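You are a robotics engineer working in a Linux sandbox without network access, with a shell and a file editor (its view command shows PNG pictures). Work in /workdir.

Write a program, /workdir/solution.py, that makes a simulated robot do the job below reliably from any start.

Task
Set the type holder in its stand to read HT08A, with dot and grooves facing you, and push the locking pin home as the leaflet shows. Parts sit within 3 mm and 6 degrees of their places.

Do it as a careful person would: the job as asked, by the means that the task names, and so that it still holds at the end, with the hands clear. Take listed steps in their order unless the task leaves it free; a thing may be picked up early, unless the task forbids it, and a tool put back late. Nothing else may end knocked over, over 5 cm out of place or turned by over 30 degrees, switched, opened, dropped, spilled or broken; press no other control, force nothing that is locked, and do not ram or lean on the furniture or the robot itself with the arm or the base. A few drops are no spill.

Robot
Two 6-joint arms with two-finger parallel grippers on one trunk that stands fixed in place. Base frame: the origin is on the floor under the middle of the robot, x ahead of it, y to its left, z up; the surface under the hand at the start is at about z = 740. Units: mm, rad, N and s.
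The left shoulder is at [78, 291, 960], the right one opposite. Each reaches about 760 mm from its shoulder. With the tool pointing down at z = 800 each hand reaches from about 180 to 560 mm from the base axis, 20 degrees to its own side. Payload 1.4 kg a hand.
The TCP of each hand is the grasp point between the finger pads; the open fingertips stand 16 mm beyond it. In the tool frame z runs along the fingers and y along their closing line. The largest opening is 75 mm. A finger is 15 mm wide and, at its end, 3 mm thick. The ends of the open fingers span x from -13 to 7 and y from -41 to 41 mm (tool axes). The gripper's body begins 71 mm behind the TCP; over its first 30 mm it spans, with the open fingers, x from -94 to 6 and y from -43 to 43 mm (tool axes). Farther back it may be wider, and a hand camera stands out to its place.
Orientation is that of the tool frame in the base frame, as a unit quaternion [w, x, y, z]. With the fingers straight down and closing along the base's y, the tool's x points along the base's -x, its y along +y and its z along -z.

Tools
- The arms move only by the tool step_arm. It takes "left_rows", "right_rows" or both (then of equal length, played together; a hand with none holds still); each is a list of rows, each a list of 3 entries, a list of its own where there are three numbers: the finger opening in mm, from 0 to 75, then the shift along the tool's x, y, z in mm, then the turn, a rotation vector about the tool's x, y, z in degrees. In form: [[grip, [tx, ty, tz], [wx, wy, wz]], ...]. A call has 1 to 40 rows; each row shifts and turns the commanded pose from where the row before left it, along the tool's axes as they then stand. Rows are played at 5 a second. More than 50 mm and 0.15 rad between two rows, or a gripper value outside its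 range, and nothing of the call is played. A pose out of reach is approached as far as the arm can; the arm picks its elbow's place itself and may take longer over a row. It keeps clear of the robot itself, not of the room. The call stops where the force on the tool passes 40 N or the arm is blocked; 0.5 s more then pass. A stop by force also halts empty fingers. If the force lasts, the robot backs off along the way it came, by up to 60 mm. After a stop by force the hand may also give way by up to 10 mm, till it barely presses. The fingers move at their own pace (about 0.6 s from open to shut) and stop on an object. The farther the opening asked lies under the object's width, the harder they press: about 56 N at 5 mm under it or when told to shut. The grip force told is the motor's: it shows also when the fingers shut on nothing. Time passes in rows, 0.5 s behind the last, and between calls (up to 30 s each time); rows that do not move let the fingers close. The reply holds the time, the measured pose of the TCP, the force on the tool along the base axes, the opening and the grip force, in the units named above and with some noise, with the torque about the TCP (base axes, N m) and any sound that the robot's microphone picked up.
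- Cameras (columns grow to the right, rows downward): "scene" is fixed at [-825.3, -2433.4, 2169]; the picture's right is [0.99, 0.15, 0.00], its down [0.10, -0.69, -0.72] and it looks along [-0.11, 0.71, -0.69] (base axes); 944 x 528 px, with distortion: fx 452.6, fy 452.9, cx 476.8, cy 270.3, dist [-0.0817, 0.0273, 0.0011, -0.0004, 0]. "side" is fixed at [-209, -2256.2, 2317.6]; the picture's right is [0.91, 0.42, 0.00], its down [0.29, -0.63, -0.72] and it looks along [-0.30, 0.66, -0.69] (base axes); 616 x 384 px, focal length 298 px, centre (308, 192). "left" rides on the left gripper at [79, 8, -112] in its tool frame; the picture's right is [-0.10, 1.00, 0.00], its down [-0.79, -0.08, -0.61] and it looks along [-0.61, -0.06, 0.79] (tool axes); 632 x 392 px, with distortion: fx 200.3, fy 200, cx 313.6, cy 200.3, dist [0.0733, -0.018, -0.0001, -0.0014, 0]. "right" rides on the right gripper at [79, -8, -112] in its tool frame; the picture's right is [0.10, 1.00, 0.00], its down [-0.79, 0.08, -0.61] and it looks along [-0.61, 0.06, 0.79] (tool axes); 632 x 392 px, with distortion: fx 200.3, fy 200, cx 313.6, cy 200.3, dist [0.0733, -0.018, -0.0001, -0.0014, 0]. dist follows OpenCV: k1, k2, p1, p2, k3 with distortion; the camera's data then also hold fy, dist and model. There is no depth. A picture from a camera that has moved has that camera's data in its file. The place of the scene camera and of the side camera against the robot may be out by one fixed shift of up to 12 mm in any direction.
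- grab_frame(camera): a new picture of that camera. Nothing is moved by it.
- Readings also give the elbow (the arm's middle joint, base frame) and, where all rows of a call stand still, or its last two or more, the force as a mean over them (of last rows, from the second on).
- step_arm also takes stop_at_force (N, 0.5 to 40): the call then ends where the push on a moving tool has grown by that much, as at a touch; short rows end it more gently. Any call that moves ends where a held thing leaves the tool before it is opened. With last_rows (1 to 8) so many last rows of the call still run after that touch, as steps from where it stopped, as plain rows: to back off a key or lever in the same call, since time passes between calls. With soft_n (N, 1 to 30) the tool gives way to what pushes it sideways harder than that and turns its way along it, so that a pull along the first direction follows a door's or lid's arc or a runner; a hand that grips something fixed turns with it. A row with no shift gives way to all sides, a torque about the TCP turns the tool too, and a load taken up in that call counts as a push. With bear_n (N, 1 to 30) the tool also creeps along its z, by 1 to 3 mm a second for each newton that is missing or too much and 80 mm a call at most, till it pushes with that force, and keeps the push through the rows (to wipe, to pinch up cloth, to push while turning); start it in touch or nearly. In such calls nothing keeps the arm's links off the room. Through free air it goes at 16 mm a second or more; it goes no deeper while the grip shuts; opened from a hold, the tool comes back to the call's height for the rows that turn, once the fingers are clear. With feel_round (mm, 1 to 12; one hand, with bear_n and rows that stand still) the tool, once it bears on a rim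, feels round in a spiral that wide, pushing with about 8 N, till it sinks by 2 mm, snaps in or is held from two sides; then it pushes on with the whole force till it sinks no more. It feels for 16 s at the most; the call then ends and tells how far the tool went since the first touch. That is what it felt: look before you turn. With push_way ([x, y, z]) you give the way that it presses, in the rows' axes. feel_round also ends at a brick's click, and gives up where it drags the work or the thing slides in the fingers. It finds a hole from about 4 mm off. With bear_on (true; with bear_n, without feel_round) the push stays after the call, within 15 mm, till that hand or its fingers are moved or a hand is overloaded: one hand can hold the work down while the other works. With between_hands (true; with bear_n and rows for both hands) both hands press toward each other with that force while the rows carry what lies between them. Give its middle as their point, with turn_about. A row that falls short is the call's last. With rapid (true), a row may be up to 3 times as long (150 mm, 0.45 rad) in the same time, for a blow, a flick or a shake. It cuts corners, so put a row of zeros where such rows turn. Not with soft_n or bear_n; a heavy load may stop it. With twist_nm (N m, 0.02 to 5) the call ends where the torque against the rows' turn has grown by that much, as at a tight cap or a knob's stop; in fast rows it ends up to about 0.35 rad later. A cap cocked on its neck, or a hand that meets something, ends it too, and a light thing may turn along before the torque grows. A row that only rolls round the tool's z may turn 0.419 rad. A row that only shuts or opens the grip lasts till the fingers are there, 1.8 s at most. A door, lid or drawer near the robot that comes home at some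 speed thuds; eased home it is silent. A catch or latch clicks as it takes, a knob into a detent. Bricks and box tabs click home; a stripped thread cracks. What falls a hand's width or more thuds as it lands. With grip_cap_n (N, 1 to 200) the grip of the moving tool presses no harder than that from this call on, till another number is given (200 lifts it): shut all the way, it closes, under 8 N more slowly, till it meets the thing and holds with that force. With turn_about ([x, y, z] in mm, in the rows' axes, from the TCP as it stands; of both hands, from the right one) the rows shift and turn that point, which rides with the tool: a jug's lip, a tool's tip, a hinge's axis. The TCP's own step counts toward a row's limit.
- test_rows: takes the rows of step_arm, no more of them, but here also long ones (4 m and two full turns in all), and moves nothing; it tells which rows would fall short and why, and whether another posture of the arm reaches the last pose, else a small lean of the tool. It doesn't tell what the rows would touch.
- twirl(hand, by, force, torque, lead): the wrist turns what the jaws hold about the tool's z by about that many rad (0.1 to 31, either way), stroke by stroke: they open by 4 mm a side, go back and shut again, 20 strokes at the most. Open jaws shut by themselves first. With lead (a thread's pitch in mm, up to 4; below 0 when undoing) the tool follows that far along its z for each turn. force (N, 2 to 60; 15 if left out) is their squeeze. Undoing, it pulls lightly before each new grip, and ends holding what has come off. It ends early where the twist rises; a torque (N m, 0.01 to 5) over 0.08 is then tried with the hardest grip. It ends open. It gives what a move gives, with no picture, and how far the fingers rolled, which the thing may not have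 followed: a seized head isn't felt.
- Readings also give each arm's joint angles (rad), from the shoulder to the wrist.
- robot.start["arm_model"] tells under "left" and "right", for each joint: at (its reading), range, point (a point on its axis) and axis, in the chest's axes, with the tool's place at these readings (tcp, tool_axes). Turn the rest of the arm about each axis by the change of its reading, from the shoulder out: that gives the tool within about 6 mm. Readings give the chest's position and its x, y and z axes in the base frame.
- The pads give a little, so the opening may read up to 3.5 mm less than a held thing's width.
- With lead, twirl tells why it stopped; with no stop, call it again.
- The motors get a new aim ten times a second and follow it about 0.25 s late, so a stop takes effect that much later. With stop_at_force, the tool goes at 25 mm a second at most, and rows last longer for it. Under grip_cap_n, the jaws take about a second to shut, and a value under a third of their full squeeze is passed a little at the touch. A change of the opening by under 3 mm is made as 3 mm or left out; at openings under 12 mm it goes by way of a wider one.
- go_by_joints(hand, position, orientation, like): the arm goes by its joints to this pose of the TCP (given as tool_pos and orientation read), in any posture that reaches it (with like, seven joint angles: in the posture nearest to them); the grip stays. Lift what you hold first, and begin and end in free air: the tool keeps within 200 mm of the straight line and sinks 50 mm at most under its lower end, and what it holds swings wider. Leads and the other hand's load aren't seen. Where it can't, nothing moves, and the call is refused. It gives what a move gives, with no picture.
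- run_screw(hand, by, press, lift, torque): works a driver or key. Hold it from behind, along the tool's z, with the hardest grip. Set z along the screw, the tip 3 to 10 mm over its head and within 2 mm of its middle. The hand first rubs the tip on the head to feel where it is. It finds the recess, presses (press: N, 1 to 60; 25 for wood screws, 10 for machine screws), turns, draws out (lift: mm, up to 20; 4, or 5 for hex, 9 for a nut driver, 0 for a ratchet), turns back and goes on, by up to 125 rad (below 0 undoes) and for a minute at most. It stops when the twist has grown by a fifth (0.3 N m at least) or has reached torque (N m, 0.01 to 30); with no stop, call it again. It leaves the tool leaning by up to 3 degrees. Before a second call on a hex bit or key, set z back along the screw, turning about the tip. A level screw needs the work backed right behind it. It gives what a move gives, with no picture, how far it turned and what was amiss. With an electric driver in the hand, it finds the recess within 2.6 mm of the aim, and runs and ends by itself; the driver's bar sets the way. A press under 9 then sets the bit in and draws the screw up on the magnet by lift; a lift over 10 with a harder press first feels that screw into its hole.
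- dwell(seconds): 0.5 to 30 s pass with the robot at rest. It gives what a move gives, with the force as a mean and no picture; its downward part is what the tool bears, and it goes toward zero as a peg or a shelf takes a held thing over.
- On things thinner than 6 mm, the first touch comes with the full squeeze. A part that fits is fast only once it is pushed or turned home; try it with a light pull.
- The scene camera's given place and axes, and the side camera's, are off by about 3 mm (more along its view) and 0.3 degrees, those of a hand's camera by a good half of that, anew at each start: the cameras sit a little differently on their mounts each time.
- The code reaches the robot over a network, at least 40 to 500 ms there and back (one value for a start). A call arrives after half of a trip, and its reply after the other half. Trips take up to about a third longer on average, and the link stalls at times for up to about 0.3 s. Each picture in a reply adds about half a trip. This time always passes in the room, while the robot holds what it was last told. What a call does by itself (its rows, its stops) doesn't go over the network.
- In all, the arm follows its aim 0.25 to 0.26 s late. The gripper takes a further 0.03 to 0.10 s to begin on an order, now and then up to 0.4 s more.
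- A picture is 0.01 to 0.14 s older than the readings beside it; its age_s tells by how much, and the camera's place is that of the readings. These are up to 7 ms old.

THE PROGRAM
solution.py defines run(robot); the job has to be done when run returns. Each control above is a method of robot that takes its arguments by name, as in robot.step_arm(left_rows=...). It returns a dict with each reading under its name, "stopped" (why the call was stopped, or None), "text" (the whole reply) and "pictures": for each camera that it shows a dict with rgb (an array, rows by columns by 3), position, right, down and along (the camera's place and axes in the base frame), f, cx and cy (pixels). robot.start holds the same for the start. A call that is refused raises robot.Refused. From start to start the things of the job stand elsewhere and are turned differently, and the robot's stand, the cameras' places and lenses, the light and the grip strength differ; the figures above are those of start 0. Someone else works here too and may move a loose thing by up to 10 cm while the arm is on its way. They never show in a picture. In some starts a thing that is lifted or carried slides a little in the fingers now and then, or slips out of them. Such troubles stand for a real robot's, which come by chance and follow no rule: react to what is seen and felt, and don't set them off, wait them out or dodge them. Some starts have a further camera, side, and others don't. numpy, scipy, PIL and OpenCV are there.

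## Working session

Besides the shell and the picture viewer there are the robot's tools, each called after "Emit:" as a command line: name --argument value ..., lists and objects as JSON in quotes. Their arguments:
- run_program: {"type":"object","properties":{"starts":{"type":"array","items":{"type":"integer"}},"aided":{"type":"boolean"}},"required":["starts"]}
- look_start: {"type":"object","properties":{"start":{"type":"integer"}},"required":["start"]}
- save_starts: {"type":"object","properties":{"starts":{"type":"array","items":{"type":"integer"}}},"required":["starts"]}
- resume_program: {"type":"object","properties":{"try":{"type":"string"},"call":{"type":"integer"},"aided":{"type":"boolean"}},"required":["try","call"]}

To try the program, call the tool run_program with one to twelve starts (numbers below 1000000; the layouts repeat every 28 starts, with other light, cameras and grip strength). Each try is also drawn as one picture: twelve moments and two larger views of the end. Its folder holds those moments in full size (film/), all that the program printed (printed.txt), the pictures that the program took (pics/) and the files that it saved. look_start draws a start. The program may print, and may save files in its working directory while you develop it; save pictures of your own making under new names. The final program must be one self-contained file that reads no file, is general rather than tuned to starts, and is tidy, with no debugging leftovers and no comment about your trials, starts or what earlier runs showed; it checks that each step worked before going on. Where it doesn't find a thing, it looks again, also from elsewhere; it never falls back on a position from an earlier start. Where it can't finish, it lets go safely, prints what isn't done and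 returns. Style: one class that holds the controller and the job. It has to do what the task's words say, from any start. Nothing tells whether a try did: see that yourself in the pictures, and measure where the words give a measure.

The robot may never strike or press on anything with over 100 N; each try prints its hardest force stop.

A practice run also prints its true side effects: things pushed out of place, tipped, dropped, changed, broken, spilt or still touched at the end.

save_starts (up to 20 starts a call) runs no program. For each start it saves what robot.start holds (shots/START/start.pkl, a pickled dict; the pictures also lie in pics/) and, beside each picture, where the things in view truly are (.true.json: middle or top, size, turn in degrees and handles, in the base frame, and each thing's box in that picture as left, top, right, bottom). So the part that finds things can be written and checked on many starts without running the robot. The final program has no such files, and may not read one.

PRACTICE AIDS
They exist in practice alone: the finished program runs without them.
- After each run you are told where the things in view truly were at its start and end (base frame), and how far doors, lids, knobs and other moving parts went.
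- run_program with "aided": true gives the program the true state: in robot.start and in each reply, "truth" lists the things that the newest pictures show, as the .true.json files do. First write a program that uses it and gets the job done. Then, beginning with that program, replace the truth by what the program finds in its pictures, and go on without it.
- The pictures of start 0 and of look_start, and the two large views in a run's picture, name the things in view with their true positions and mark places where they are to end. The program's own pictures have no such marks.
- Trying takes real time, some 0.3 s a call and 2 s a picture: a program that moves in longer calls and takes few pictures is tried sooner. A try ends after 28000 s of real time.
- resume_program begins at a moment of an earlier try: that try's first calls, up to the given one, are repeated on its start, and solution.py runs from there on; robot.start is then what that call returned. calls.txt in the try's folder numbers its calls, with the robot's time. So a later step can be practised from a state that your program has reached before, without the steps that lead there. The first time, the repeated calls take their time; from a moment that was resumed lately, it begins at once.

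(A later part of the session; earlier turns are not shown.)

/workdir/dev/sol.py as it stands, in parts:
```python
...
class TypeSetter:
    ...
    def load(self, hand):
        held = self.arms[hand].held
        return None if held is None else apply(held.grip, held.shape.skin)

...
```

```bash
cd /workdir && sed -n 2300,2580p solution.py
```

```text
        for down, aside in PROBES[sum(name == "pin" for name, _ in self.misses) % len(PROBES)]:
            outside, inside = (seat.hole @ shift(down, aside, height) @ inv(grip @ seat.foot) for height in (4, -19))
            self.straight(hand, outside, 6)
            self.settle(hand, outside, 1.4, (grip @ seat.foot)[:3, 3])
            self.straight(hand, inside, 3, hold=3)
            if (inv(seat.hole) @ self.tool(hand) @ grip @ seat.foot)[2, 3] < -11:
                grip = self.measure_grip(hand, apply(seat.hole, np.outer((3, 12), EZ)), seat.hole[:3, 2], True)
                return grip if in_bore(inv(seat.hole) @ self.arms[hand].held.pose @ seat.foot, 6, 5) else None
            self.straight(hand, outside, 6)
        return None

    def drive(self, hand, seat, grip):
        """Pushes the pin along the bore and firmly home. Where it sticks, its tip is swung round."""
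        def tip():
            return inv(seat.hole) @ self.tool(hand) @ grip @ seat.foot

        def push(depths, force, swings=np.eye(4)):
            poses = mouth @ swings @ shift(z=-np.array(depths)) @ inv(grip @ seat.foot)
            self.follow(hand, poses, -force * seat.hole[:3, 2], grip[:3, 3])

        depth, forces = -tip()[2, 3], [7, 5, 3]
        mouth = seat.hole @ shift(*apply(tip(), depth * EZ)[:2])
        while depth < seat.depth and forces:
            depths = spaced(depth, min(depth + 16, seat.depth + 2), 4)[1:]
            push(depths, 0)
            depth = depths[-1]
            if -tip()[2, 3] < min(depth - 4, seat.depth - 8):
                push([2 - tip()[2, 3]], forces.pop(), SWINGS)
                depth = -tip()[2, 3]
        for _ in range(3):
            for force in np.linspace(0, seat.push, 4)[1:]:
                push([depth], force)
            if -tip()[2, 3] < depth + 2 or depth > seat.depth + 8:
                break
            depth = -tip()[2, 3]

    def insert(self, hand, thing, seat):
        axis, mouth, grip = seat.hole[:3, 2], seat.hole[:3, 3], thing.grip

        def tool(height, aside=0.0, lean=seat.lean):
            return seat_pose(seat, height, aside, lean) @ inv(grip)

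        self.move(hand, self.raised(hand, tool(seat.hover, 2)), [tool(0), tool(-seat.least, 0, 0)])
        for height, aside in ((seat.hover, 2), (6, -seat.bias / 2)):
            self.check_hold(hand)
            self.straight(hand, tool(height, aside), 8)
            grip = self.measure_grip(hand, [mouth + 2 * axis, apply(thing.pose @ seat.foot, -EZ)], axis, True,
                                     height < seat.hover)
            if not self.seating(hand, thing, seat, inv(thing.grip)[None], True)[0] < np.inf:
                return self.rise(hand)
        self.give_way(hand, [tool(0), tool(-seat.least - 30, 0, 0), shift(z=50) @ tool(-seat.least, 0, 0)])
        entered = False
        try:
            if thing.shape is PIN:
                seen = self.find_bore(hand, seat, grip)
                entered, grip = seen is not None, grip if seen is None else seen
            else:
                entered = self.lead_in(hand, thing, seat, grip)
        finally:
            if not entered:
                self.straight(hand, tool(seat.hover), 6)
        if not entered:
            self.misses.append((thing.name, seat.index))
            raise Trouble(f"the {title(thing.name)} didn't go in")
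        self.finish(hand, thing, seat, grip)

    def finish(self, hand, thing, seat, grip):
        """Takes a part that has entered its seat home, lets go of it and checks it."""
        try:
            if thing.shape is PIN:
                self.give_way(hand, [seat_pose(seat, -share * seat.depth) @ inv(grip) for share in (0.5, 1.2)])
                self.drive(hand, seat, grip)
        except Trouble as trouble:
            print(trouble)
        finally:
            self.let_go(hand)
        self.check_seat(thing, seat, [self.look(hand)])

    def check_seat(self, thing, seat, views):
        """Measures from the front how far a part stands out of its seat. If it is home, it counts as fixed."""
        axis, home, others = seat.hole[:3, 2], seat_pose(seat, -seat.depth), self.others(thing)
        thing.pose, heights = home, np.outer(np.arange(-1, seat.depth + 3, 0.7), axis)
        for side in (0, -0.6, 0.6):
            front = self.look_from([seat.hole[:3, 3] + 8 * axis], unit(self.stand.pose[:3, :3] @ [side, -1, 0.7]))
            views = views + [front] * bool(front)
            seen = [view for view in views if anchor(view, self.fixed, self.others(*self.fixed))]
            thing.pose = home
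            refit(thing, seen, spread((0.7, 0.7, 4), 1.2, seat.hole), heights, others, reaches=(2, 2, 1.5, 1.5),
                  wobble=0.3)
            proud = (thing.pose[:3, 3] - home[:3, 3]) @ axis
            if thing.agreement > 0.36 and proud < 1.5:
                break
        if thing.agreement < 0.36:
            self.lose(thing)
            raise Trouble(f"the {title(thing.name)} isn't seen in its place")
        if thing.shape is TYPE:
            read = sighting(TYPE, thing.pose)
            read_type(read, sum(read_view(view, thing.pose, others) for view in seen), others)
            if read.sure and (read.name != thing.name or angle_between(read.pose, home) > 45):
                self.forget(thing)
                self.things.append(read)
                self.enrol(read)
                raise Trouble(f"the slot for {thing.name} reads wrong")
        if proud > 1.8:
            raise Trouble(f"the {title(thing.name)} isn't home")
        self.fixed.append(thing)

    # ------------------------------------------------------------ the job

    def seats(self, name):
        seats = holder_seats(self.stand.pose)
        if name != "holder":
            holder = self.parts["holder"].pose if self.done("holder") else seat_pose(seats[0], -seats[0].depth)
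            seats = pin_seats(holder) if name == "pin" else type_seats(holder, WORD.index(name))
        for index, seat in enumerate(seats):
            seat.index, seat.cost = index, seat.cost + self.misses.count((name, index))
        return seats

    def best_plan(self, thing, seats, only):
        """The plan for a part; one with a skew grip if there is none, or if grips have failed here."""
        step, bearer = self.plan(thing, seats, only, 0), self.holding(thing)
        failures = sum(norm(tool[:3, 3] - thing.pose[:3, 3]) < thing.shape.reach + 15 for _, tool in self.failures)
        if bearer or only == "seat" or step and failures < 2:
            return step
        return self.plan(thing, seats, only, 12)

    def carry(self, thing, seats, only=None):
        """One carry of a part: to its seat or to an open place, as the plan has it. Gives whether there was a way."""
        step = self.best_plan(thing, seats, only)
        if step is None and (self.holding(thing) or only != "seat" and self.shifted.count(thing.name) < 4):
            self.shifted.append(thing.name)
            step = self.best_plan(thing, (), "rest")
        if step:
            self.perform(thing, step, only == "seat")
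        return bool(step)

    def perform(self, thing, step, entered):
        if not self.holding(thing):
            with self.risking(step.hand, askew(thing.pose @ step.grasp, step.skew)):
                self.grasp(thing, step)
                if entered:
                    return self.finish(step.hand, thing, step.seat, thing.grip)
                self.rise(step.hand)
                self.check_hold(step.hand)
        if step.seat:
            with self.risking(step.hand, seat_pose(step.seat, -step.seat.least) @ step.grasp):
                self.insert(step.hand, thing, step.seat)
        elif step.rest is None:
            self.lay_down(step.hand)
        else:
            with self.risking(step.hand, step.rest @ step.grasp):
                self.set_down(step.hand, thing, step.rest)

    @contextmanager
    def risking(self, hand, tool):
        """If a step fails, later plans shun its tool pose."""
        self.failures.append((hand, tool))
        yield
        self.failures.pop()

    def put_aside(self, thing):
        return self.carry(thing, self.seats(thing.name) if thing.sure and thing.name in ORDER else (), "rest")

    def make_room(self, part, boxes, pose, gap):
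        """Puts aside the nearest other loose part within a gap of some boxes; gives whether there was one."""
        things = [thing for thing in self.others(part, *self.fixed) if thing.name in ORDER]
        gaps = [box_distance(apply(inv(pose) @ thing.pose, thing.shape.skin), boxes).min() for thing in things]
        for i in np.argsort(gaps):
            if gaps[i] < gap and self.shifted.count(things[i].name) < 4:
                self.shifted.append(things[i].name)
                if self.put_aside(things[i]):
                    return True
        return False

    def done(self, name):
        return self.parts.get(name) in self.fixed

    def unread(self):
        known = [part for part in self.parts.values() if part.sure]
        return [thing for thing in self.others(*known) if thing.shape is TYPE]

    def find(self, name):
        """One more effort to find a part: where it was last seen, among unread types, or all over the table."""
        shape = {"holder": HOLDER, "pin": PIN}.get(name, TYPE)
        unread = self.unread() if shape is TYPE else []
        fresh = [thing for thing in unread if not thing.inspected]
        spares_known = set(LETTERS) - set(WORD) <= {part.name for part in self.parts.values() if part.sure}
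        loose = [thing for thing in unread if spares_known or thing.pose[2, 3] < TABLE + 19]
        if name in self.last_seen or None in self.last_seen:
            point = self.last_seen.pop(name if name in self.last_seen else None)
            self.search(shape, self.look_round(point), self.area & (norm(COLUMNS - point[:2]) < 190))
        elif fresh:
            self.inspect(max(fresh, key=lambda thing: (thing.name in WORD, merit(thing))))
        elif loose:
            thing = max(loose, key=merit)
            thing.inspected = False
            self.carry(thing, self.seats(name), "rest")
        else:
            self.surveys.append(name)
            count = self.surveys.count(name)
            self.search(shape, self.survey((10 + 8 * count) * (-1) ** count), dilate(self.area, 8 * count - 7) > 0)
            if name not in self.parts and count % 2:
                self.search(shape, self.look_round(self.stand.pose[:3, 3]), self.area)
            for thing in self.others(*self.fixed) if name not in self.parts and count == 2 else ():
                if thing.shape is shape is TYPE and thing.name in WORD:  # it may have been misread
                    thing.sure, thing.inspected, thing.tally = False, False, 0

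    def advance(self, name):
        """The next thing to be done for a part."""
        thing, seats = self.parts.get(name), self.seats(name)
        for arm in self.arms.values():
            if arm.held:
                return self.carry(thing, seats) if arm.held is thing else self.put_aside(arm.held)
        if thing is None:
            return self.find(name)
        if not thing.sure and not self.inspect(thing):
            if self.parts.get(name) is not thing:
                return None
            only = "rest"
        else:
            boxes, gap = (HOLDER.hiding, 38) if name == "holder" else (thing.shape.boxes, 8)
            if self.make_room(thing, boxes, seat_pose(seats[0], -seats[0].depth), gap):
                return None
            only = "seat" if name == "pin" and in_bore(inv(seats[0].hole) @ thing.pose @ seats[0].foot, 0, 10) else None
        if not self.carry(thing, seats, only) and not self.make_room(thing, thing.shape.boxes, thing.pose, 90):
            self.lose(thing)
            raise Trouble(f"no way to grip the {title(name)}")

    def recover(self):
        """Brings both hands up clear, open unless they still hold a part that isn't caught fast."""
        for hand, arm in self.arms.items():
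            if arm.held and arm.stops > 1:
                thing, arm.held = arm.held, None
                self.lose(thing)
            try:
                if arm.held:
                    self.check_hold(hand)
                    self.rise(hand)
            except Trouble as trouble:
                print(trouble)
            if not arm.held and arm.grip < 75:
                self.set_grip(hand, max(arm.grip, 24, self.opening(hand) + 9))
                self.rise(hand)
                self.set_grip(hand, 75)

    def attempt(self, action, *arguments):
        """Does an action; after a mishap it tells of it and gets the hands clear."""
        try:
            return action(*arguments)
        except Exception as mishap:
            print(mishap)
            if action != self.recover:
                self.attempt(self.recover)

    def work(self):
        self.attempt(self.take_stock)
        for name in ORDER if self.room else ():
            for _ in range(60):
                if not self.done(name) and (name in self.parts or self.surveys.count(name) < 6):
                    self.attempt(self.advance, name)
            if not self.done(name):
                break
        for hand, arm in self.arms.items():
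            for _ in range(2):
                if arm.held:
                    self.attempt(self.put_aside, arm.held)
            self.attempt(self.park, hand)
        missing = [title(name) for name in ORDER if not self.done(name)]
        print("Not in place: " + ", ".join(missing) if missing else f"The holder reads {WORD} and is locked.")


def run(robot):
    TypeSetter(robot).work()
```

Emit:
run_program --starts '[82,83,84,85]' --aided false

```text
start 82: the program ran to its end; ended at 733 s after 396 calls; force stops 0; side effects: none; picture: runs/112_start82/film.png
truly, at the start (base frame, mm): type holder middle [400.0, 299.0, 773.0], turned -164.0 degrees; figure eight type middle [275.0, -57.0, 761.0], turned -56.0 degrees; letter a type middle [262.0, 70.0, 761.0], turned -83.0 degrees; letter h type middle [406.0, 217.0, 761.0], turned -168.0 degrees; figure zero type middle [346.0, -44.0, 761.0], turned 99.0 degrees; letter t type middle [318.0, -164.0, 761.0], turned -82.0 degrees; locking pin middle [429.0, -91.0, 745.0], turned -39.0 degrees; letter v type middle [317.0, 169.0, 767.0], turned -90.0 degrees; letter m type middle [363.0, 123.0, 767.0], turned -90.0 degrees; letter x type middle [317.0, 77.0, 767.0], turned -90.0 degrees; type block middle [340.0, 100.0, 748.0], turned -90.0 degrees; large collet middle [315.0, -395.0, 760.0], turned -90.0 degrees; holder block middle [500.0, 200.0, 759.0], turned -90.0 degrees; knurled nut middle [320.0, -475.0, 752.0], turned -90.0 degrees; small collet middle [315.0, -330.0, 760.0], turned -90.0 degrees; medium collet middle [315.0, -265.0, 760.0], turned -90.0 degrees
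truly, at the end (base frame, mm): type holder middle [470.0, 51.0, 784.0], turned -90.0 degrees; figure eight type middle [470.0, 34.0, 818.0], turned -90.0 degrees; letter a type middle [470.0, 17.0, 818.0], turned -90.0 degrees; letter h type middle [469.0, 85.0, 818.0], turned -90.0 degrees; figure zero type middle [470.0, 51.0, 818.0], turned -90.0 degrees; letter t type middle [470.0, 67.0, 818.0], turned -90.0 degrees; locking pin middle [463.0, 39.0, 805.0], turned -90.0 degrees; large collet middle [315.0, -395.0, 760.0], turned -90.0 degrees; small collet middle [315.0, -330.0, 760.0], turned -90.0 degrees; chuck body middle [405.0, -268.0, 779.0], turned -90.0 degrees; medium collet middle [315.0, -265.0, 760.0], turned -90.0 degrees; knurled nut middle [320.0, -475.0, 752.0], turned -90.0 degrees; letter v type middle [317.0, 169.0, 767.0], turned -90.0 degrees; chuck body middle [475.0, -268.0, 779.0], turned -90.0 degrees; chuck block middle [475.0, -268.0, 755.0], turned -90.0 degrees; letter m type middle [363.0, 123.0, 767.0], turned -90.0 degrees
The holder reads HT08A and is locked.

start 83: the program ran to its end; ended at 1707 s after 845 calls; force stops 0; side effects: none; picture: runs/112_start83/film.png
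truly, at the start (base frame, mm): type holder middle [349.0, 41.0, 773.0], turned -112.0 degrees; figure eight type middle [633.0, 109.0, 761.0], turned -109.0 degrees; letter a type middle [525.0, 182.0, 761.0], turned 95.0 degrees; letter h type middle [344.0, -57.0, 761.0], turned -154.0 degrees; figure zero type middle [402.0, -46.0, 761.0], turned 108.0 degrees; letter t type middle [413.0, -126.0, 761.0], turned 26.0 degrees; locking pin middle [494.0, -160.0, 745.0], turned 26.0 degrees; letter x type middle [417.0, 77.0, 767.0], turned -90.0 degrees; letter v type middle [417.0, 169.0, 767.0], turned -90.0 degrees; letter m type middle [463.0, 123.0, 767.0], turned -90.0 degrees; type block middle [440.0, 100.0, 748.0], turned -90.0 degrees; medium collet middle [415.0, -265.0, 760.0], turned -90.0 degrees; pin rest middle [488.0, -77.0, 752.0], turned -119.0 degrees; chuck body middle [505.0, -268.0, 779.0], turned -90.0 degrees; small collet middle [415.0, -330.0, 760.0], turned -90.0 degrees; chuck body middle [575.0, -268.0, 779.0], turned -90.0 degrees
truly, at the end (base frame, mm): type holder middle [570.0, 51.0, 784.0], turned -90.0 degrees; figure eight type middle [570.0, 34.0, 818.0], turned -91.0 degrees; letter a type middle [569.0, 17.0, 818.0], turned -90.0 degrees; letter h type middle [570.0, 85.0, 818.0], turned -90.0 degrees; figure zero type middle [570.0, 50.0, 818.0], turned -90.0 degrees; letter t type middle [570.0, 68.0, 818.0], turned -91.0 degrees; locking pin middle [562.0, 40.0, 805.0], turned -90.0 degrees; large collet middle [415.0, -395.0, 760.0], turned -90.0 degrees; small collet middle [415.0, -330.0, 760.0], turned -90.0 degrees; medium collet middle [415.0, -265.0, 760.0], turned -90.0 degrees; knurled nut middle [420.0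, -475.0, 752.0], turned -90.0 degrees; chuck body middle [505.0, -268.0, 779.0], turned -90.0 degrees; letter v type middle [417.0, 169.0, 767.0], turned -90.0 degrees; chuck body middle [575.0, -268.0, 779.0], turned -90.0 degrees; letter m type middle [463.0, 123.0, 767.0], turned -90.0 degrees; chuck block middle [575.0, -268.0, 755.0], turned -90.0 degrees
the left arm stopped short: stopped in row 34 (left hand): the held thing left the tool; the commanded pose is now the measured one
the type 0 is not in the grip
the type 0 is not where it was
the left arm stopped short: stopped in row 8 (left hand): the held thing left the tool; the commanded pose is now the measured one
the type 0 is not in the grip
the right arm stopped short: stopped in row 10 (right hand): the held thing left the tool; the commanded pose is now the measured one
the type 0 is not in the grip
the left arm stopped short: stopped in row 9 (left hand): the held thing left the tool; the commanded pose is now the measured one
the type 8 is not in the grip
the right arm stopped short: stopped in row 7 (right hand): the held thing left the tool; the commanded pose is now the measured one
the pin is not in the grip
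The holder reads HT08A and is locked.

start 84: the program ran to its end; ended at 1042 s after 520 calls; force stops 0; side effects: none; picture: runs/112_start84/film.png
truly, at the start (base frame, mm): type holder middle [586.0, -46.0, 773.0], turned 29.0 degrees; figure eight type middle [448.0, -76.0, 761.0], turned -37.0 degrees; letter a type middle [449.0, 29.0, 761.0], turned -125.0 degrees; letter h type middle [608.0, 45.0, 761.0], turned -44.0 degrees; figure zero type middle [478.0, 304.0, 761.0], turned -77.0 degrees; letter t type middle [473.0, 182.0, 761.0], turned 168.0 degrees; locking pin middle [393.0, -143.0, 745.0], turned -24.0 degrees; pin rest middle [369.0, -63.0, 752.0], turned -59.0 degrees; medium collet middle [365.0, -265.0, 760.0], turned -90.0 degrees; letter x type middle [367.0, 77.0, 767.0], turned -90.0 degrees; chuck body middle [455.0, -268.0, 779.0], turned -90.0 degrees; letter v type middle [367.0, 169.0, 767.0], turned -90.0 degrees; small collet middle [365.0, -330.0, 760.0], turned -90.0 degrees; letter m type middle [413.0, 123.0, 767.0], turned -90.0 degrees; type block middle [390.0, 100.0, 748.0], turned -90.0 degrees; chuck body middle [525.0, -268.0, 779.0], turned -90.0 degrees
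truly, at the end (base frame, mm): type holder middle [520.0, 50.0, 784.0], turned -90.0 degrees; figure eight type middle [520.0, 34.0, 818.0], turned -90.0 degrees; letter a type middle [520.0, 16.0, 818.0], turned -89.0 degrees; letter h type middle [520.0, 85.0, 818.0], turned -91.0 degrees; figure zero type middle [520.0, 50.0, 818.0], turned -91.0 degrees; letter t type middle [519.0, 67.0, 818.0], turned -90.0 degrees; locking pin middle [513.0, 39.0, 805.0], turned -90.0 degrees; large collet middle [365.0, -395.0, 760.0], turned -90.0 degrees; small collet middle [365.0, -330.0, 760.0], turned -90.0 degrees; medium collet middle [365.0, -265.0, 760.0], turned -90.0 degrees; knurled nut middle [370.0, -475.0, 752.0], turned -90.0 degrees; chuck body middle [455.0, -268.0, 779.0], turned -90.0 degrees; letter v type middle [367.0, 169.0, 767.0], turned -90.0 degrees; chuck body middle [525.0, -268.0, 779.0], turned -90.0 degrees; chuck block middle [525.0, -268.0, 755.0], turned -90.0 degrees; letter m type middle [413.0, 123.0, 767.0], turned -90.0 degrees
The holder reads HT08A and is locked.

start 85: the program ran to its end; ended at 754 s after 363 calls; force stops 0; side effects: none; picture: runs/112_start85/film.png
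truly, at the start (base frame, mm): type holder middle [499.0, -6.0, 781.0], turned -123.0 degrees; figure eight type middle [428.0, -54.0, 761.0], turned -32.0 degrees; letter a type middle [475.0, 285.0, 761.0], turned -26.0 degrees; letter h type middle [523.0, 308.0, 761.0], turned 107.0 degrees; figure zero type middle [302.0, -23.0, 761.0], turned 29.0 degrees; letter t type middle [363.0, -197.0, 761.0], turned -42.0 degrees; locking pin middle [446.0, -173.0, 745.0], turned 122.0 degrees; letter v type middle [317.0, 169.0, 767.0], turned -90.0 degrees; letter m type middle [363.0, 123.0, 767.0], turned -90.0 degrees; letter x type middle [317.0, 77.0, 767.0], turned -90.0 degrees; pin rest middle [350.0, -95.0, 752.0], turned -90.0 degrees; type block middle [340.0, 100.0, 748.0], turned -90.0 degrees; medium collet middle [315.0, -265.0, 760.0], turned -90.0 degrees; chuck body middle [405.0, -268.0, 779.0], turned -90.0 degrees; chuck body middle [475.0, -268.0, 779.0], turned -90.0 degrees; holder block middle [500.0, 200.0, 759.0], turned -90.0 degrees
truly, at the end (base frame, mm): type holder middle [470.0, 51.0, 784.0], turned -90.0 degrees; figure eight type middle [469.0, 34.0, 818.0], turned -91.0 degrees; letter a type middle [469.0, 17.0, 818.0], turned -90.0 degrees; letter h type middle [470.0, 85.0, 818.0], turned -91.0 degrees; figure zero type middle [470.0, 50.0, 818.0], turned -90.0 degrees; letter t type middle [470.0, 68.0, 818.0], turned -90.0 degrees; locking pin middle [462.0, 40.0, 805.0], turned -90.0 degrees; large collet middle [315.0, -395.0, 760.0], turned -90.0 degrees; small collet middle [315.0, -330.0, 760.0], turned -90.0 degrees; medium collet middle [315.0, -265.0, 760.0], turned -90.0 degrees; chuck body middle [405.0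, -268.0, 779.0], turned -90.0 degrees; knurled nut middle [320.0, -475.0, 752.0], turned -90.0 degrees; letter v type middle [317.0, 169.0, 767.0], turned -90.0 degrees; chuck body middle [475.0, -268.0, 779.0], turned -90.0 degrees; chuck block middle [475.0, -268.0, 755.0], turned -90.0 degrees; letter m type middle [363.0, 123.0, 767.0], turned -90.0 degrees
The holder reads HT08A and is locked.
```

View /workdir/runs/112_start83/film.png

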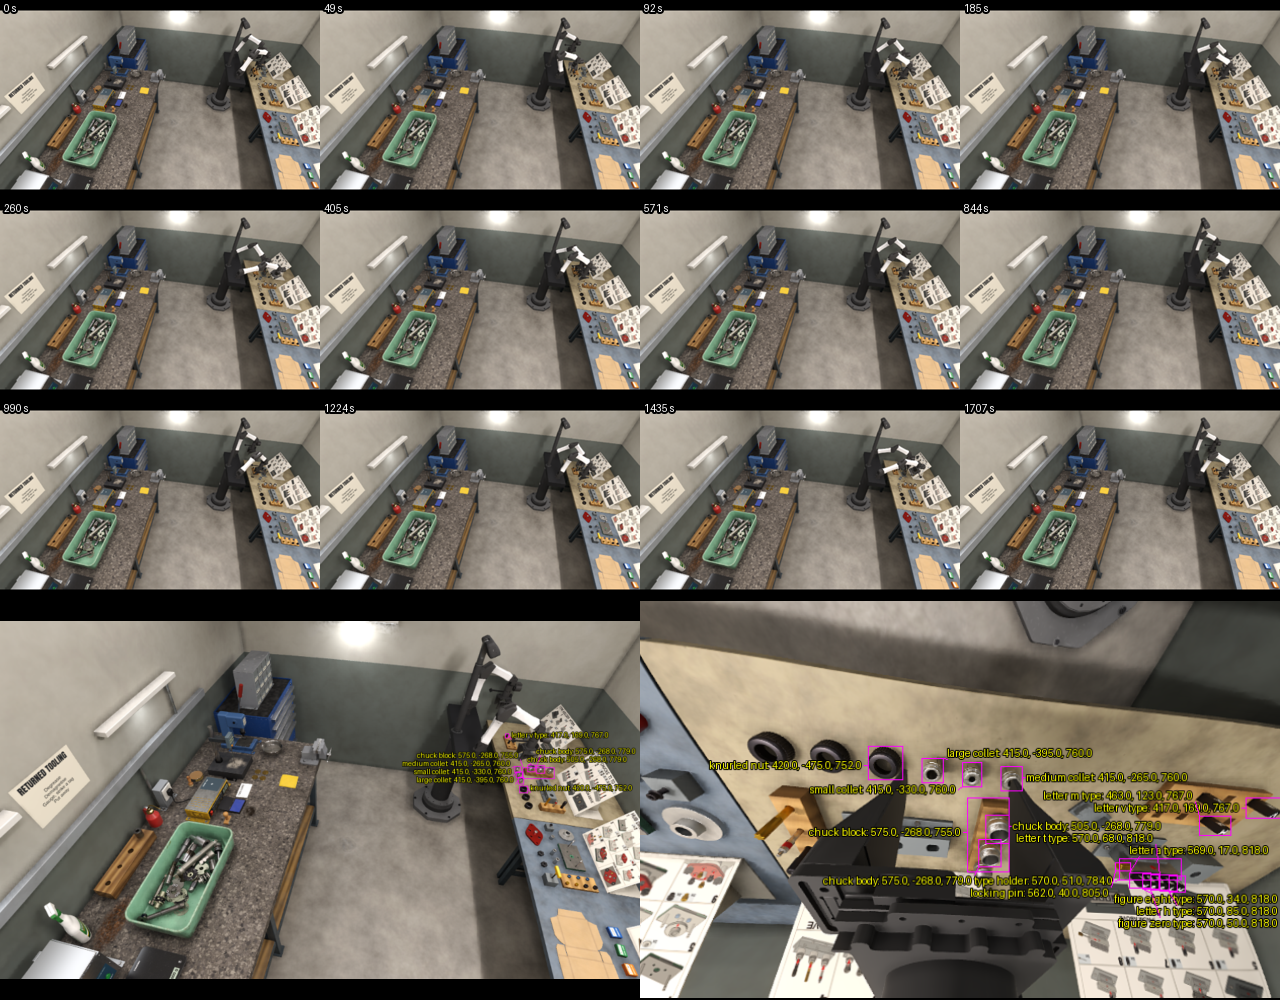

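```bash
cd /workdir; ls runs/112_start83 runs/112_start83/film; ls runs/112_start83/pics | tail -8; ls pics start0/pics
```

```text
runs/112_start83:
calls.txt
film
film.png
pics
printed.txt
solution.py

runs/112_start83/film:
00_0s.png
01_49s.png
02_92s.png
03_185s.png
04_260s.png
05_405s.png
06_571s.png
07_844s.png
08_990s.png
09_1224s.png
10_1435s.png
11_1707s.png
886_left.json
886_left.png
889_left.json
889_left.png
904_right.json
904_right.png
906_right.json
906_right.png
pics:
m.png
m1.png
m2.png

start0/pics:
000_left.json
000_left.png
000_right.json
000_right.png
000_scene.json
000_scene.png
000_side.json
000_side.png
```

```bash
cd /workdir && cat > dev/endpics.py <<'EOF'
"""Montage of the last close-up of the holder in each given run directory."""
import sys, glob, json, re, numpy as np, cv2
out = []
for d in sys.argv[1:]:
    files = sorted(glob.glob(d + '/pics/*_[lr]*t.png'), key=lambda f: int(re.findall(r'(\d+)_[a-z]+\.png', f)[0]))
    f = files[-1]
    im = cv2.imread(f); j = json.load(open(f[:-4] + '.json'))
    # find the red dot nearest the stand: crop round the brightest red blob
    b, g, r = [im[..., k].astype(float) for k in range(3)]
    red = cv2.GaussianBlur(r - 0.5 * (g + b) - np.abs(g - b), (0, 0), 2)
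    y, x = np.unravel_index(red.argmax(), red.shape)
    pad = cv2.copyMakeBorder(im, 100, 100, 100, 100, cv2.BORDER_CONSTANT)
    crop = pad[y + 100 - 80:y + 100 + 80, x + 100 - 100:x + 100 + 100]
    down = np.array(j['down']); right = np.array(j['right'])
    ang = np.degrees(np.arctan2(-right[2], -down[2]))
    M = cv2.getRotationMatrix2D((x + 100., y + 100.), -ang, 3.0); M[:, 2] += np.array([300, 240]) - [x + 100, y + 100]
    crop = cv2.warpAffine(pad, M, (600, 420), flags=cv2.INTER_CUBIC)
    cv2.putText(crop, d.split('/')[-1], (5, 18), 0, 0.6, (0, 255, 255), 2)
    out.append(crop)
while len(out) % 2: out.append(0 * out[0])
cv2.imwrite('pics/ends.png', np.vstack([np.hstack(out[i:i + 2]) for i in range(0, len(out), 2)]))
EOF
python3 dev/endpics.py runs/112_start8[2-5]
```

```text
(no output)
```

View /workdir/pics/ends.png

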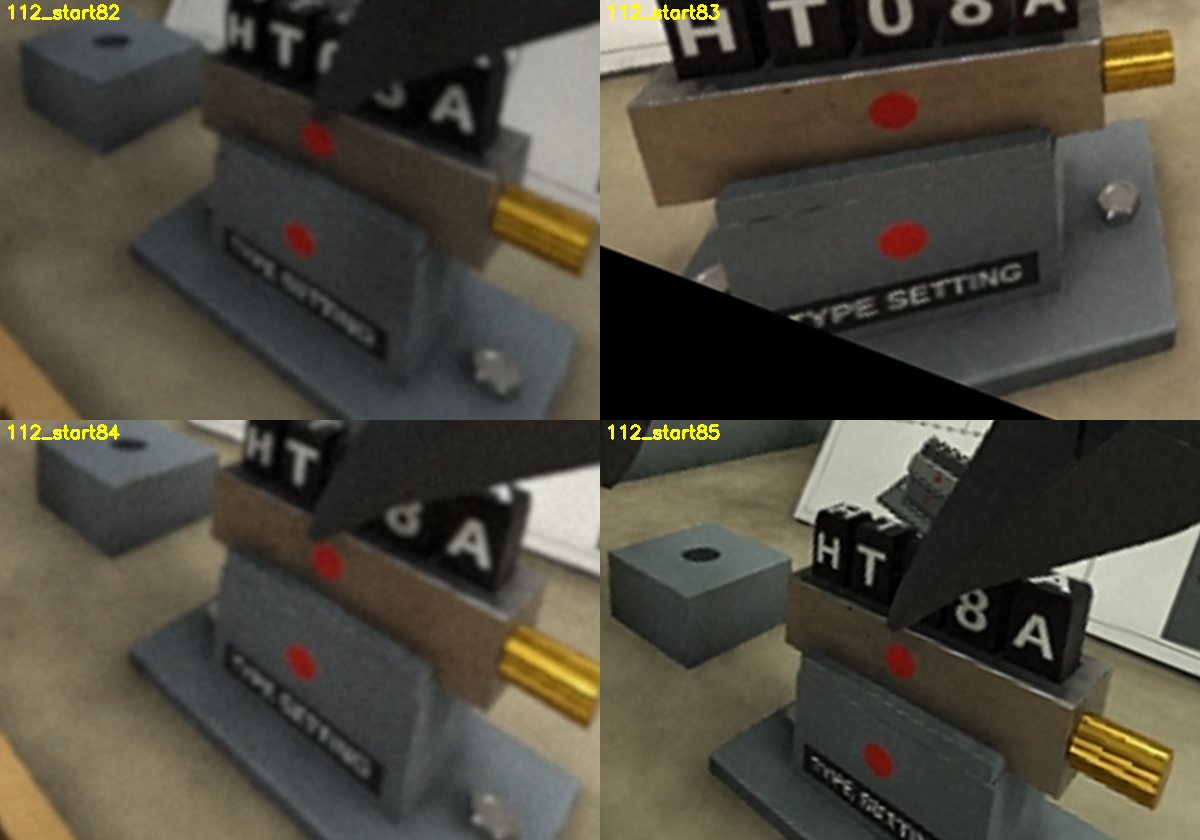

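Emit:
run_program --starts '[86,87,88,89]' --aided false

```text
start 86: the program ran to its end; ended at 703 s after 383 calls; force stops 0; side effects: none; picture: runs/113_start86/film.png
truly, at the start (base frame, mm): type holder middle [479.0, 191.0, 773.0], turned 12.0 degrees; figure eight type middle [427.0, 322.0, 761.0], turned 86.0 degrees; letter a type middle [579.0, 93.0, 761.0], turned -157.0 degrees; letter h type middle [412.0, -34.0, 761.0], turned -109.0 degrees; figure zero type middle [345.0, 25.0, 761.0], turned -19.0 degrees; letter t type middle [476.0, 355.0, 761.0], turned -162.0 degrees; locking pin middle [542.0, -121.0, 745.0], turned 169.0 degrees; letter x type middle [317.0, 127.0, 767.0], turned -90.0 degrees; letter m type middle [363.0, 173.0, 767.0], turned -90.0 degrees; letter v type middle [317.0, 219.0, 767.0], turned -90.0 degrees; knurled nut middle [320.0, -425.0, 752.0], turned -90.0 degrees; type block middle [340.0, 150.0, 748.0], turned -90.0 degrees; large collet middle [315.0, -345.0, 760.0], turned -90.0 degrees; small collet middle [315.0, -280.0, 760.0], turned -90.0 degrees; medium collet middle [315.0, -215.0, 760.0], turned -90.0 degrees; holder block middle [500.0, 250.0, 759.0], turned -90.0 degrees
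truly, at the end (base frame, mm): type holder middle [470.0, 101.0, 784.0], turned -90.0 degrees; figure eight type middle [470.0, 83.0, 818.0], turned -91.0 degrees; letter a type middle [469.0, 67.0, 818.0], turned -91.0 degrees; letter h type middle [470.0, 134.0, 818.0], turned -90.0 degrees; figure zero type middle [470.0, 101.0, 818.0], turned -91.0 degrees; letter t type middle [470.0, 118.0, 818.0], turned -90.0 degrees; locking pin middle [462.0, 90.0, 805.0], turned -91.0 degrees; large collet middle [315.0, -345.0, 760.0], turned -90.0 degrees; knurled nut middle [320.0, -425.0, 752.0], turned -90.0 degrees; small collet middle [315.0, -280.0, 760.0], turned -90.0 degrees; letter v type middle [317.0, 219.0, 767.0], turned -90.0 degrees; medium collet middle [315.0, -215.0, 760.0], turned -90.0 degrees; chuck body middle [405.0, -218.0, 779.0], turned -90.0 degrees; letter m type middle [363.0, 173.0, 767.0], turned -90.0 degrees; letter x type middle [317.0, 127.0, 767.0], turned -90.0 degrees; type block middle [340.0, 150.0, 748.0], turned -90.0 degrees
The holder reads HT08A and is locked.

start 87: the program ran to its end; ended at 881 s after 451 calls; force stops 0; side effects: none; picture: runs/113_start87/film.png
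truly, at the start (base frame, mm): type holder middle [529.0, -64.0, 753.0], turned -164.0 degrees; figure eight type middle [425.0, 176.0, 761.0], turned -149.0 degrees; letter a type middle [237.0, 75.0, 761.0], turned -122.0 degrees; letter h type middle [467.0, -162.0, 761.0], turned -128.0 degrees; figure zero type middle [311.0, -3.0, 761.0], turned -44.0 degrees; letter t type middle [411.0, 254.0, 761.0], turned -173.0 degrees; locking pin middle [413.0, -54.0, 745.0], turned 121.0 degrees; large collet middle [315.0, -395.0, 760.0], turned -90.0 degrees; knurled nut middle [320.0, -475.0, 752.0], turned -90.0 degrees; small collet middle [315.0, -330.0, 760.0], turned -90.0 degrees; letter v type middle [317.0, 169.0, 767.0], turned -90.0 degrees; letter m type middle [363.0, 123.0, 767.0], turned -90.0 degrees; letter x type middle [317.0, 77.0, 767.0], turned -90.0 degrees; type block middle [340.0, 100.0, 748.0], turned -90.0 degrees; medium collet middle [315.0, -265.0, 760.0], turned -90.0 degrees; chuck body middle [405.0, -268.0, 779.0], turned -90.0 degrees
truly, at the end (base frame, mm): type holder middle [470.0, 51.0, 784.0], turned -90.0 degrees; figure eight type middle [470.0, 34.0, 818.0], turned -90.0 degrees; letter a type middle [470.0, 17.0, 818.0], turned -90.0 degrees; letter h type middle [470.0, 85.0, 818.0], turned -90.0 degrees; figure zero type middle [470.0, 50.0, 818.0], turned -90.0 degrees; letter t type middle [470.0, 68.0, 818.0], turned -90.0 degrees; locking pin middle [462.0, 39.0, 805.0], turned -91.0 degrees; large collet middle [315.0, -395.0, 760.0], turned -90.0 degrees; small collet middle [315.0, -330.0, 760.0], turned -90.0 degrees; medium collet middle [315.0, -265.0, 760.0], turned -90.0 degrees; chuck body middle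 [405.0, -268.0, 779.0], turned -90.0 degrees; knurled nut middle [320.0, -475.0, 752.0], turned -90.0 degrees; chuck body middle [475.0, -268.0, 779.0], turned -90.0 degrees; letter v type middle [317.0, 169.0, 767.0], turned -90.0 degrees; chuck block middle [475.0, -268.0, 755.0], turned -90.0 degrees; letter m type middle [363.0, 123.0, 767.0], turned -90.0 degrees
The holder reads HT08A and is locked.

start 88: the program ran to its end; ended at 908 s after 432 calls; force stops 0; side effects: none; picture: runs/113_start88/film.png
truly, at the start (base frame, mm): type holder middle [495.0, 139.0, 769.0], turned -1.0 degrees; figure eight type middle [408.0, 163.0, 761.0], turned -159.0 degrees; letter a type middle [367.0, 309.0, 761.0], turned 154.0 degrees; letter h type middle [402.0, 39.0, 761.0], turned 37.0 degrees; figure zero type middle [248.0, -54.0, 761.0], turned 136.0 degrees; letter t type middle [303.0, 220.0, 761.0], turned -42.0 degrees; locking pin middle [483.0, -65.0, 745.0], turned -171.0 degrees; letter v type middle [317.0, 169.0, 767.0], turned -90.0 degrees; letter m type middle [363.0, 123.0, 767.0], turned -90.0 degrees; letter x type middle [317.0, 77.0, 767.0], turned -90.0 degrees; type block middle [340.0, 100.0, 748.0], turned -90.0 degrees; pin rest middle [350.0, -95.0, 752.0], turned -90.0 degrees; holder block middle [500.0, 201.0, 759.0], turned -91.0 degrees; medium collet middle [315.0, -265.0, 760.0], turned -90.0 degrees; chuck body middle [405.0, -268.0, 779.0], turned -90.0 degrees; small collet middle [315.0, -330.0, 760.0], turned -90.0 degrees
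truly, at the end (base frame, mm): type holder middle [470.0, 51.0, 784.0], turned -91.0 degrees; figure eight type middle [470.0, 34.0, 818.0], turned -91.0 degrees; letter a type middle [470.0, 17.0, 818.0], turned -91.0 degrees; letter h type middle [470.0, 85.0, 818.0], turned -91.0 degrees; figure zero type middle [470.0, 51.0, 818.0], turned -91.0 degrees; letter t type middle [470.0, 68.0, 818.0], turned -92.0 degrees; locking pin middle [463.0, 40.0, 805.0], turned -90.0 degrees; large collet middle [315.0, -395.0, 760.0], turned -90.0 degrees; small collet middle [315.0, -330.0, 760.0], turned -90.0 degrees; medium collet middle [315.0, -265.0, 760.0], turned -90.0 degrees; chuck body middle [405.0, -268.0, 779.0], turned -90.0 degrees; knurled nut middle [320.0, -475.0, 752.0], turned -90.0 degrees; letter v type middle [317.0, 169.0, 767.0], turned -90.0 degrees; chuck body middle [475.0, -268.0, 779.0], turned -90.0 degrees; chuck block middle [475.0, -268.0, 755.0], turned -90.0 degrees; letter m type middle [363.0, 123.0, 767.0], turned -90.0 degrees
The holder reads HT08A and is locked.

start 89: the program ran to its end; ended at 906 s after 466 calls; force stops 0; side effects: none; picture: runs/113_start89/film.png
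truly, at the start (base frame, mm): type holder middle [496.0, 148.0, 781.0], turned 147.0 degrees; figure eight type middle [266.0, -8.0, 761.0], turned 128.0 degrees; letter a type middle [433.0, 235.0, 761.0], turned 125.0 degrees; letter h type middle [502.0, -73.0, 761.0], turned -180.0 degrees; figure zero type middle [332.0, -164.0, 761.0], turned 109.0 degrees; letter t type middle [464.0, -3.0, 761.0], turned 90.0 degrees; locking pin middle [416.0, -113.0, 745.0], turned 46.0 degrees; letter x type middle [317.0, 127.0, 767.0], turned -90.0 degrees; letter m type middle [363.0, 173.0, 767.0], turned -90.0 degrees; letter v type middle [317.0, 219.0, 767.0], turned -90.0 degrees; type block middle [340.0, 150.0, 748.0], turned -90.0 degrees; medium collet middle [315.0, -215.0, 760.0], turned -90.0 degrees; pin rest middle [350.0, -45.0, 752.0], turned -90.0 degrees; chuck body middle [405.0, -218.0, 779.0], turned -90.0 degrees; holder block middle [500.0, 250.0, 759.0], turned -90.0 degrees; small collet middle [315.0, -280.0, 760.0], turned -90.0 degrees
truly, at the end (base frame, mm): type holder middle [470.0, 100.0, 784.0], turned -90.0 degrees; figure eight type middle [470.0, 84.0, 818.0], turned -90.0 degrees; letter a type middle [470.0, 67.0, 818.0], turned -90.0 degrees; letter h type middle [470.0, 135.0, 818.0], turned -90.0 degrees; figure zero type middle [470.0, 101.0, 818.0], turned -90.0 degrees; letter t type middle [470.0, 118.0, 818.0], turned -90.0 degrees; locking pin middle [462.0, 89.0, 805.0], turned -90.0 degrees; large collet middle [315.0, -345.0, 760.0], turned -90.0 degrees; knurled nut middle [320.0, -425.0, 752.0], turned -90.0 degrees; small collet middle [315.0, -280.0, 760.0], turned -90.0 degrees; letter v type middle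 [317.0, 219.0, 767.0], turned -90.0 degrees; chuck body middle [405.0, -218.0, 779.0], turned -90.0 degrees; medium collet middle [315.0, -215.0, 760.0], turned -90.0 degrees; letter m type middle [363.0, 173.0, 767.0], turned -90.0 degrees; chuck body middle [475.0, -218.0, 779.0], turned -90.0 degrees; letter x type middle [317.0, 127.0, 767.0], turned -90.0 degrees
The holder reads HT08A and is locked.
```

Emit:
run_program --starts '[90,91,92,93]' --aided false

```text
start 90: the program ran to its end; ended at 1095 s after 465 calls; force stops 0; side effects: none; picture: runs/114_start90/film.png
truly, at the start (base frame, mm): type holder middle [499.0, 287.0, 773.0], turned -123.0 degrees; figure eight type middle [327.0, -25.0, 761.0], turned -159.0 degrees; letter a type middle [433.0, 144.0, 747.0], turned -177.0 degrees; letter h type middle [201.0, -5.0, 761.0], turned 40.0 degrees; figure zero type middle [380.0, -48.0, 761.0], turned 103.0 degrees; letter t type middle [520.0, -16.0, 761.0], turned 25.0 degrees; locking pin middle [369.0, 150.0, 745.0], turned 78.0 degrees; large collet middle [265.0, -395.0, 760.0], turned -90.0 degrees; small collet middle [265.0, -330.0, 760.0], turned -90.0 degrees; knurled nut middle [270.0, -475.0, 752.0], turned -90.0 degrees; letter v type middle [267.0, 169.0, 767.0], turned -90.0 degrees; letter m type middle [313.0, 123.0, 767.0], turned -90.0 degrees; chuck body middle [355.0, -268.0, 779.0], turned -90.0 degrees; medium collet middle [265.0, -265.0, 760.0], turned -90.0 degrees; holder block middle [507.0, 222.0, 759.0], turned -96.0 degrees; chuck body middle [425.0, -268.0, 779.0], turned -90.0 degrees
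truly, at the end (base frame, mm): type holder middle [420.0, 51.0, 784.0], turned -90.0 degrees; figure eight type middle [420.0, 33.0, 818.0], turned -91.0 degrees; letter a type middle [420.0, 17.0, 818.0], turned -91.0 degrees; letter h type middle [420.0, 85.0, 818.0], turned -91.0 degrees; figure zero type middle [420.0, 51.0, 818.0], turned -91.0 degrees; letter t type middle [420.0, 68.0, 818.0], turned -92.0 degrees; locking pin middle [413.0, 39.0, 805.0], turned -91.0 degrees; large collet middle [265.0, -395.0, 760.0], turned -90.0 degrees; small collet middle [265.0, -330.0, 760.0], turned -90.0 degrees; chuck body middle [355.0, -268.0, 779.0], turned -90.0 degrees; medium collet middle [265.0, -265.0, 760.0], turned -90.0 degrees; knurled nut middle [270.0, -475.0, 752.0], turned -90.0 degrees; chuck body middle [425.0, -268.0, 779.0], turned -90.0 degrees; chuck block middle [425.0, -268.0, 755.0], turned -90.0 degrees; chuck body middle [495.0, -268.0, 779.0], turned -90.0 degrees; letter m type middle [313.0, 123.0, 767.0], turned -90.0 degrees
the left arm stopped short: out of reach
the left arm stopped short: out of reach
The holder reads HT08A and is locked.

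start 91: the program ran to its end; ended at 1083 s after 540 calls; force stops 0; side effects: none; picture: runs/114_start91/film.png
truly, at the start (base frame, mm): type holder middle [494.0, 80.0, 758.0], turned 48.0 degrees; figure eight type middle [521.0, 254.0, 761.0], turned 82.0 degrees; letter a type middle [508.0, 294.0, 761.0], turned -108.0 degrees; letter h type middle [510.0, 181.0, 747.0], turned 88.0 degrees; figure zero type middle [346.0, 123.0, 761.0], turned 161.0 degrees; letter t type middle [366.0, 315.0, 761.0], turned 8.0 degrees; locking pin middle [372.0, 11.0, 745.0], turned -72.0 degrees; letter v type middle [416.0, 270.0, 767.0], turned -91.0 degrees; letter x type middle [415.0, 178.0, 767.0], turned -94.0 degrees; letter m type middle [462.0, 223.0, 767.0], turned -91.0 degrees; type block middle [438.0, 201.0, 748.0], turned -91.0 degrees; medium collet middle [415.0, -165.0, 760.0], turned -90.0 degrees; pin rest middle [450.0, 5.0, 752.0], turned -90.0 degrees; small collet middle [415.0, -230.0, 760.0], turned -90.0 degrees; chuck body middle [505.0, -168.0, 779.0], turned -90.0 degrees; large collet middle [415.0, -295.0, 760.0], turned -90.0 degrees
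truly, at the end (base frame, mm): type holder middle [570.0, 151.0, 784.0], turned -90.0 degrees; figure eight type middle [570.0, 134.0, 818.0], turned -90.0 degrees; letter a type middle [570.0, 117.0, 818.0], turned -90.0 degrees; letter h type middle [570.0, 185.0, 818.0], turned -90.0 degrees; figure zero type middle [570.0, 151.0, 818.0], turned -90.0 degrees; letter t type middle [570.0, 168.0, 818.0], turned -90.0 degrees; locking pin middle [563.0, 139.0, 805.0], turned -91.0 degrees; knurled nut middle [420.0, -375.0, 752.0], turned -90.0 degrees; large collet middle [415.0, -295.0, 760.0], turned -90.0 degrees; letter v type middle [416.0, 270.0, 767.0], turned -91.0 degrees; small collet middle [415.0, -230.0, 760.0], turned -90.0 degrees; letter x type middle [415.0, 178.0, 767.0], turned -94.0 degrees; letter m type middle [462.0, 224.0, 767.0], turned -90.0 degrees; type block middle [438.0, 201.0, 748.0], turned -91.0 degrees; medium collet middle [415.0, -165.0, 760.0], turned -90.0 degrees; chuck body middle [505.0, -168.0, 779.0], turned -90.0 degrees
The holder reads HT08A and is locked.

start 92: the program ran to its end; ended at 1053 s after 530 calls; force stops 0; side effects: none; picture: runs/114_start92/film.png
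truly, at the start (base frame, mm): type holder middle [492.0, 332.0, 773.0], turned 169.0 degrees; figure eight type middle [583.0, 167.0, 747.0], turned -179.0 degrees; letter a type middle [485.0, -152.0, 761.0], turned -39.0 degrees; letter h type middle [466.0, -38.0, 761.0], turned -68.0 degrees; figure zero type middle [605.0, 185.0, 761.0], turned -119.0 degrees; letter t type middle [511.0, 162.0, 769.0], turned -125.0 degrees; locking pin middle [395.0, 71.0, 759.0], turned 80.0 degrees; letter v type middle [383.0, 226.0, 767.0], turned -99.0 degrees; letter x type middle [368.0, 135.0, 767.0], turned -99.0 degrees; pin rest middle [400.0, -45.0, 752.0], turned -90.0 degrees; letter m type middle [421.0, 173.0, 767.0], turned -99.0 degrees; type block middle [395.0, 154.0, 748.0], turned -99.0 degrees; medium collet middle [365.0, -215.0, 760.0], turned -90.0 degrees; chuck body middle [455.0, -218.0, 779.0], turned -90.0 degrees; holder block middle [550.0, 250.0, 759.0], turned -90.0 degrees; small collet middle [365.0, -280.0, 760.0], turned -90.0 degrees
truly, at the end (base frame, mm): type holder middle [520.0, 101.0, 784.0], turned -90.0 degrees; figure eight type middle [520.0, 84.0, 818.0], turned -90.0 degrees; letter a type middle [520.0, 67.0, 818.0], turned -90.0 degrees; letter h type middle [520.0, 135.0, 818.0], turned -91.0 degrees; figure zero type middle [520.0, 101.0, 818.0], turned -90.0 degrees; letter t type middle [520.0, 118.0, 818.0], turned -91.0 degrees; locking pin middle [513.0, 90.0, 805.0], turned -90.0 degrees; large collet middle [365.0, -345.0, 760.0], turned -90.0 degrees; knurled nut middle [370.0, -425.0, 752.0], turned -90.0 degrees; small collet middle [365.0, -280.0, 760.0], turned -90.0 degrees; letter v type middle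 [383.0, 226.0, 767.0], turned -99.0 degrees; medium collet middle [365.0, -215.0, 760.0], turned -90.0 degrees; chuck body middle [455.0, -218.0, 779.0], turned -90.0 degrees; letter m type middle [421.0, 173.0, 767.0], turned -99.0 degrees; letter x type middle [368.0, 135.0, 767.0], turned -99.0 degrees; type block middle [395.0, 154.0, 748.0], turned -99.0 degrees
the right arm stopped short: stopped in row 8 (right hand): the held thing left the tool; the commanded pose is now the measured one
the pin is not in the grip
The holder reads HT08A and is locked.

start 93: the program ran to its end; ended at 791 s after 406 calls; force stops 0; side effects: none; picture: runs/114_start93/film.png
truly, at the start (base frame, mm): type holder middle [585.0, 56.0, 773.0], turned 51.0 degrees; figure eight type middle [327.0, -11.0, 761.0], turned -52.0 degrees; letter a type middle [470.0, 218.0, 761.0], turned -74.0 degrees; letter h type middle [415.0, -121.0, 761.0], turned -100.0 degrees; figure zero type middle [437.0, 321.0, 761.0], turned -59.0 degrees; letter t type middle [631.0, 192.0, 761.0], turned 34.0 degrees; locking pin middle [366.0, 203.0, 757.0], turned -165.0 degrees; letter v type middle [296.0, 180.0, 767.0], turned -73.0 degrees; letter x type middle [323.0, 92.0, 767.0], turned -73.0 degrees; letter m type middle [353.0, 150.0, 767.0], turned -73.0 degrees; type block middle [338.0, 121.0, 748.0], turned -73.0 degrees; pin rest middle [400.0, -45.0, 752.0], turned -90.0 degrees; medium collet middle [365.0, -215.0, 760.0], turned -90.0 degrees; holder block middle [550.0, 250.0, 759.0], turned -90.0 degrees; chuck body middle [455.0, -218.0, 779.0], turned -90.0 degrees; small collet middle [365.0, -280.0, 760.0], turned -90.0 degrees
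truly, at the end (base frame, mm): type holder middle [520.0, 100.0, 784.0], turned -90.0 degrees; figure eight type middle [520.0, 83.0, 818.0], turned -91.0 degrees; letter a type middle [520.0, 67.0, 818.0], turned -91.0 degrees; letter h type middle [520.0, 135.0, 818.0], turned -90.0 degrees; figure zero type middle [520.0, 100.0, 818.0], turned -91.0 degrees; letter t type middle [520.0, 118.0, 818.0], turned -92.0 degrees; locking pin middle [513.0, 89.0, 805.0], turned -90.0 degrees; large collet middle [365.0, -345.0, 760.0], turned -90.0 degrees; knurled nut middle [370.0, -425.0, 752.0], turned -90.0 degrees; small collet middle [365.0, -280.0, 760.0], turned -90.0 degrees; letter v type middle [296.0, 180.0, 767.0], turned -73.0 degrees; medium collet middle [365.0, -215.0, 760.0], turned -90.0 degrees; letter m type middle [353.0, 150.0, 767.0], turned -73.0 degrees; chuck body middle [455.0, -218.0, 779.0], turned -90.0 degrees; type block middle [338.0, 121.0, 748.0], turned -73.0 degrees; letter x type middle [323.0, 92.0, 767.0], turned -73.0 degrees
The holder reads HT08A and is locked.
```

```bash
cd /workdir && python3 dev/endpics.py runs/113_start8[6-9] runs/114_start9[0-3] && python3 -c "
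import cv2; im=cv2.imread('pics/ends.png'); cv2.imwrite('pics/ends.png', cv2.resize(im,None,fx=0.6,fy=0.6,interpolation=cv2.INTER_AREA))"; grep -n -i "reach\|short" runs/114_start90/calls.txt | cut -c1-300 | head; head -5 runs/114_start90/calls.txt | cut -c1-250
```

```text
1 2.5 s step_arm
2 7.6 s step_arm
3 8.9 s step_arm
4 9.2 s grab_frame
5 14.1 s step_arm
```

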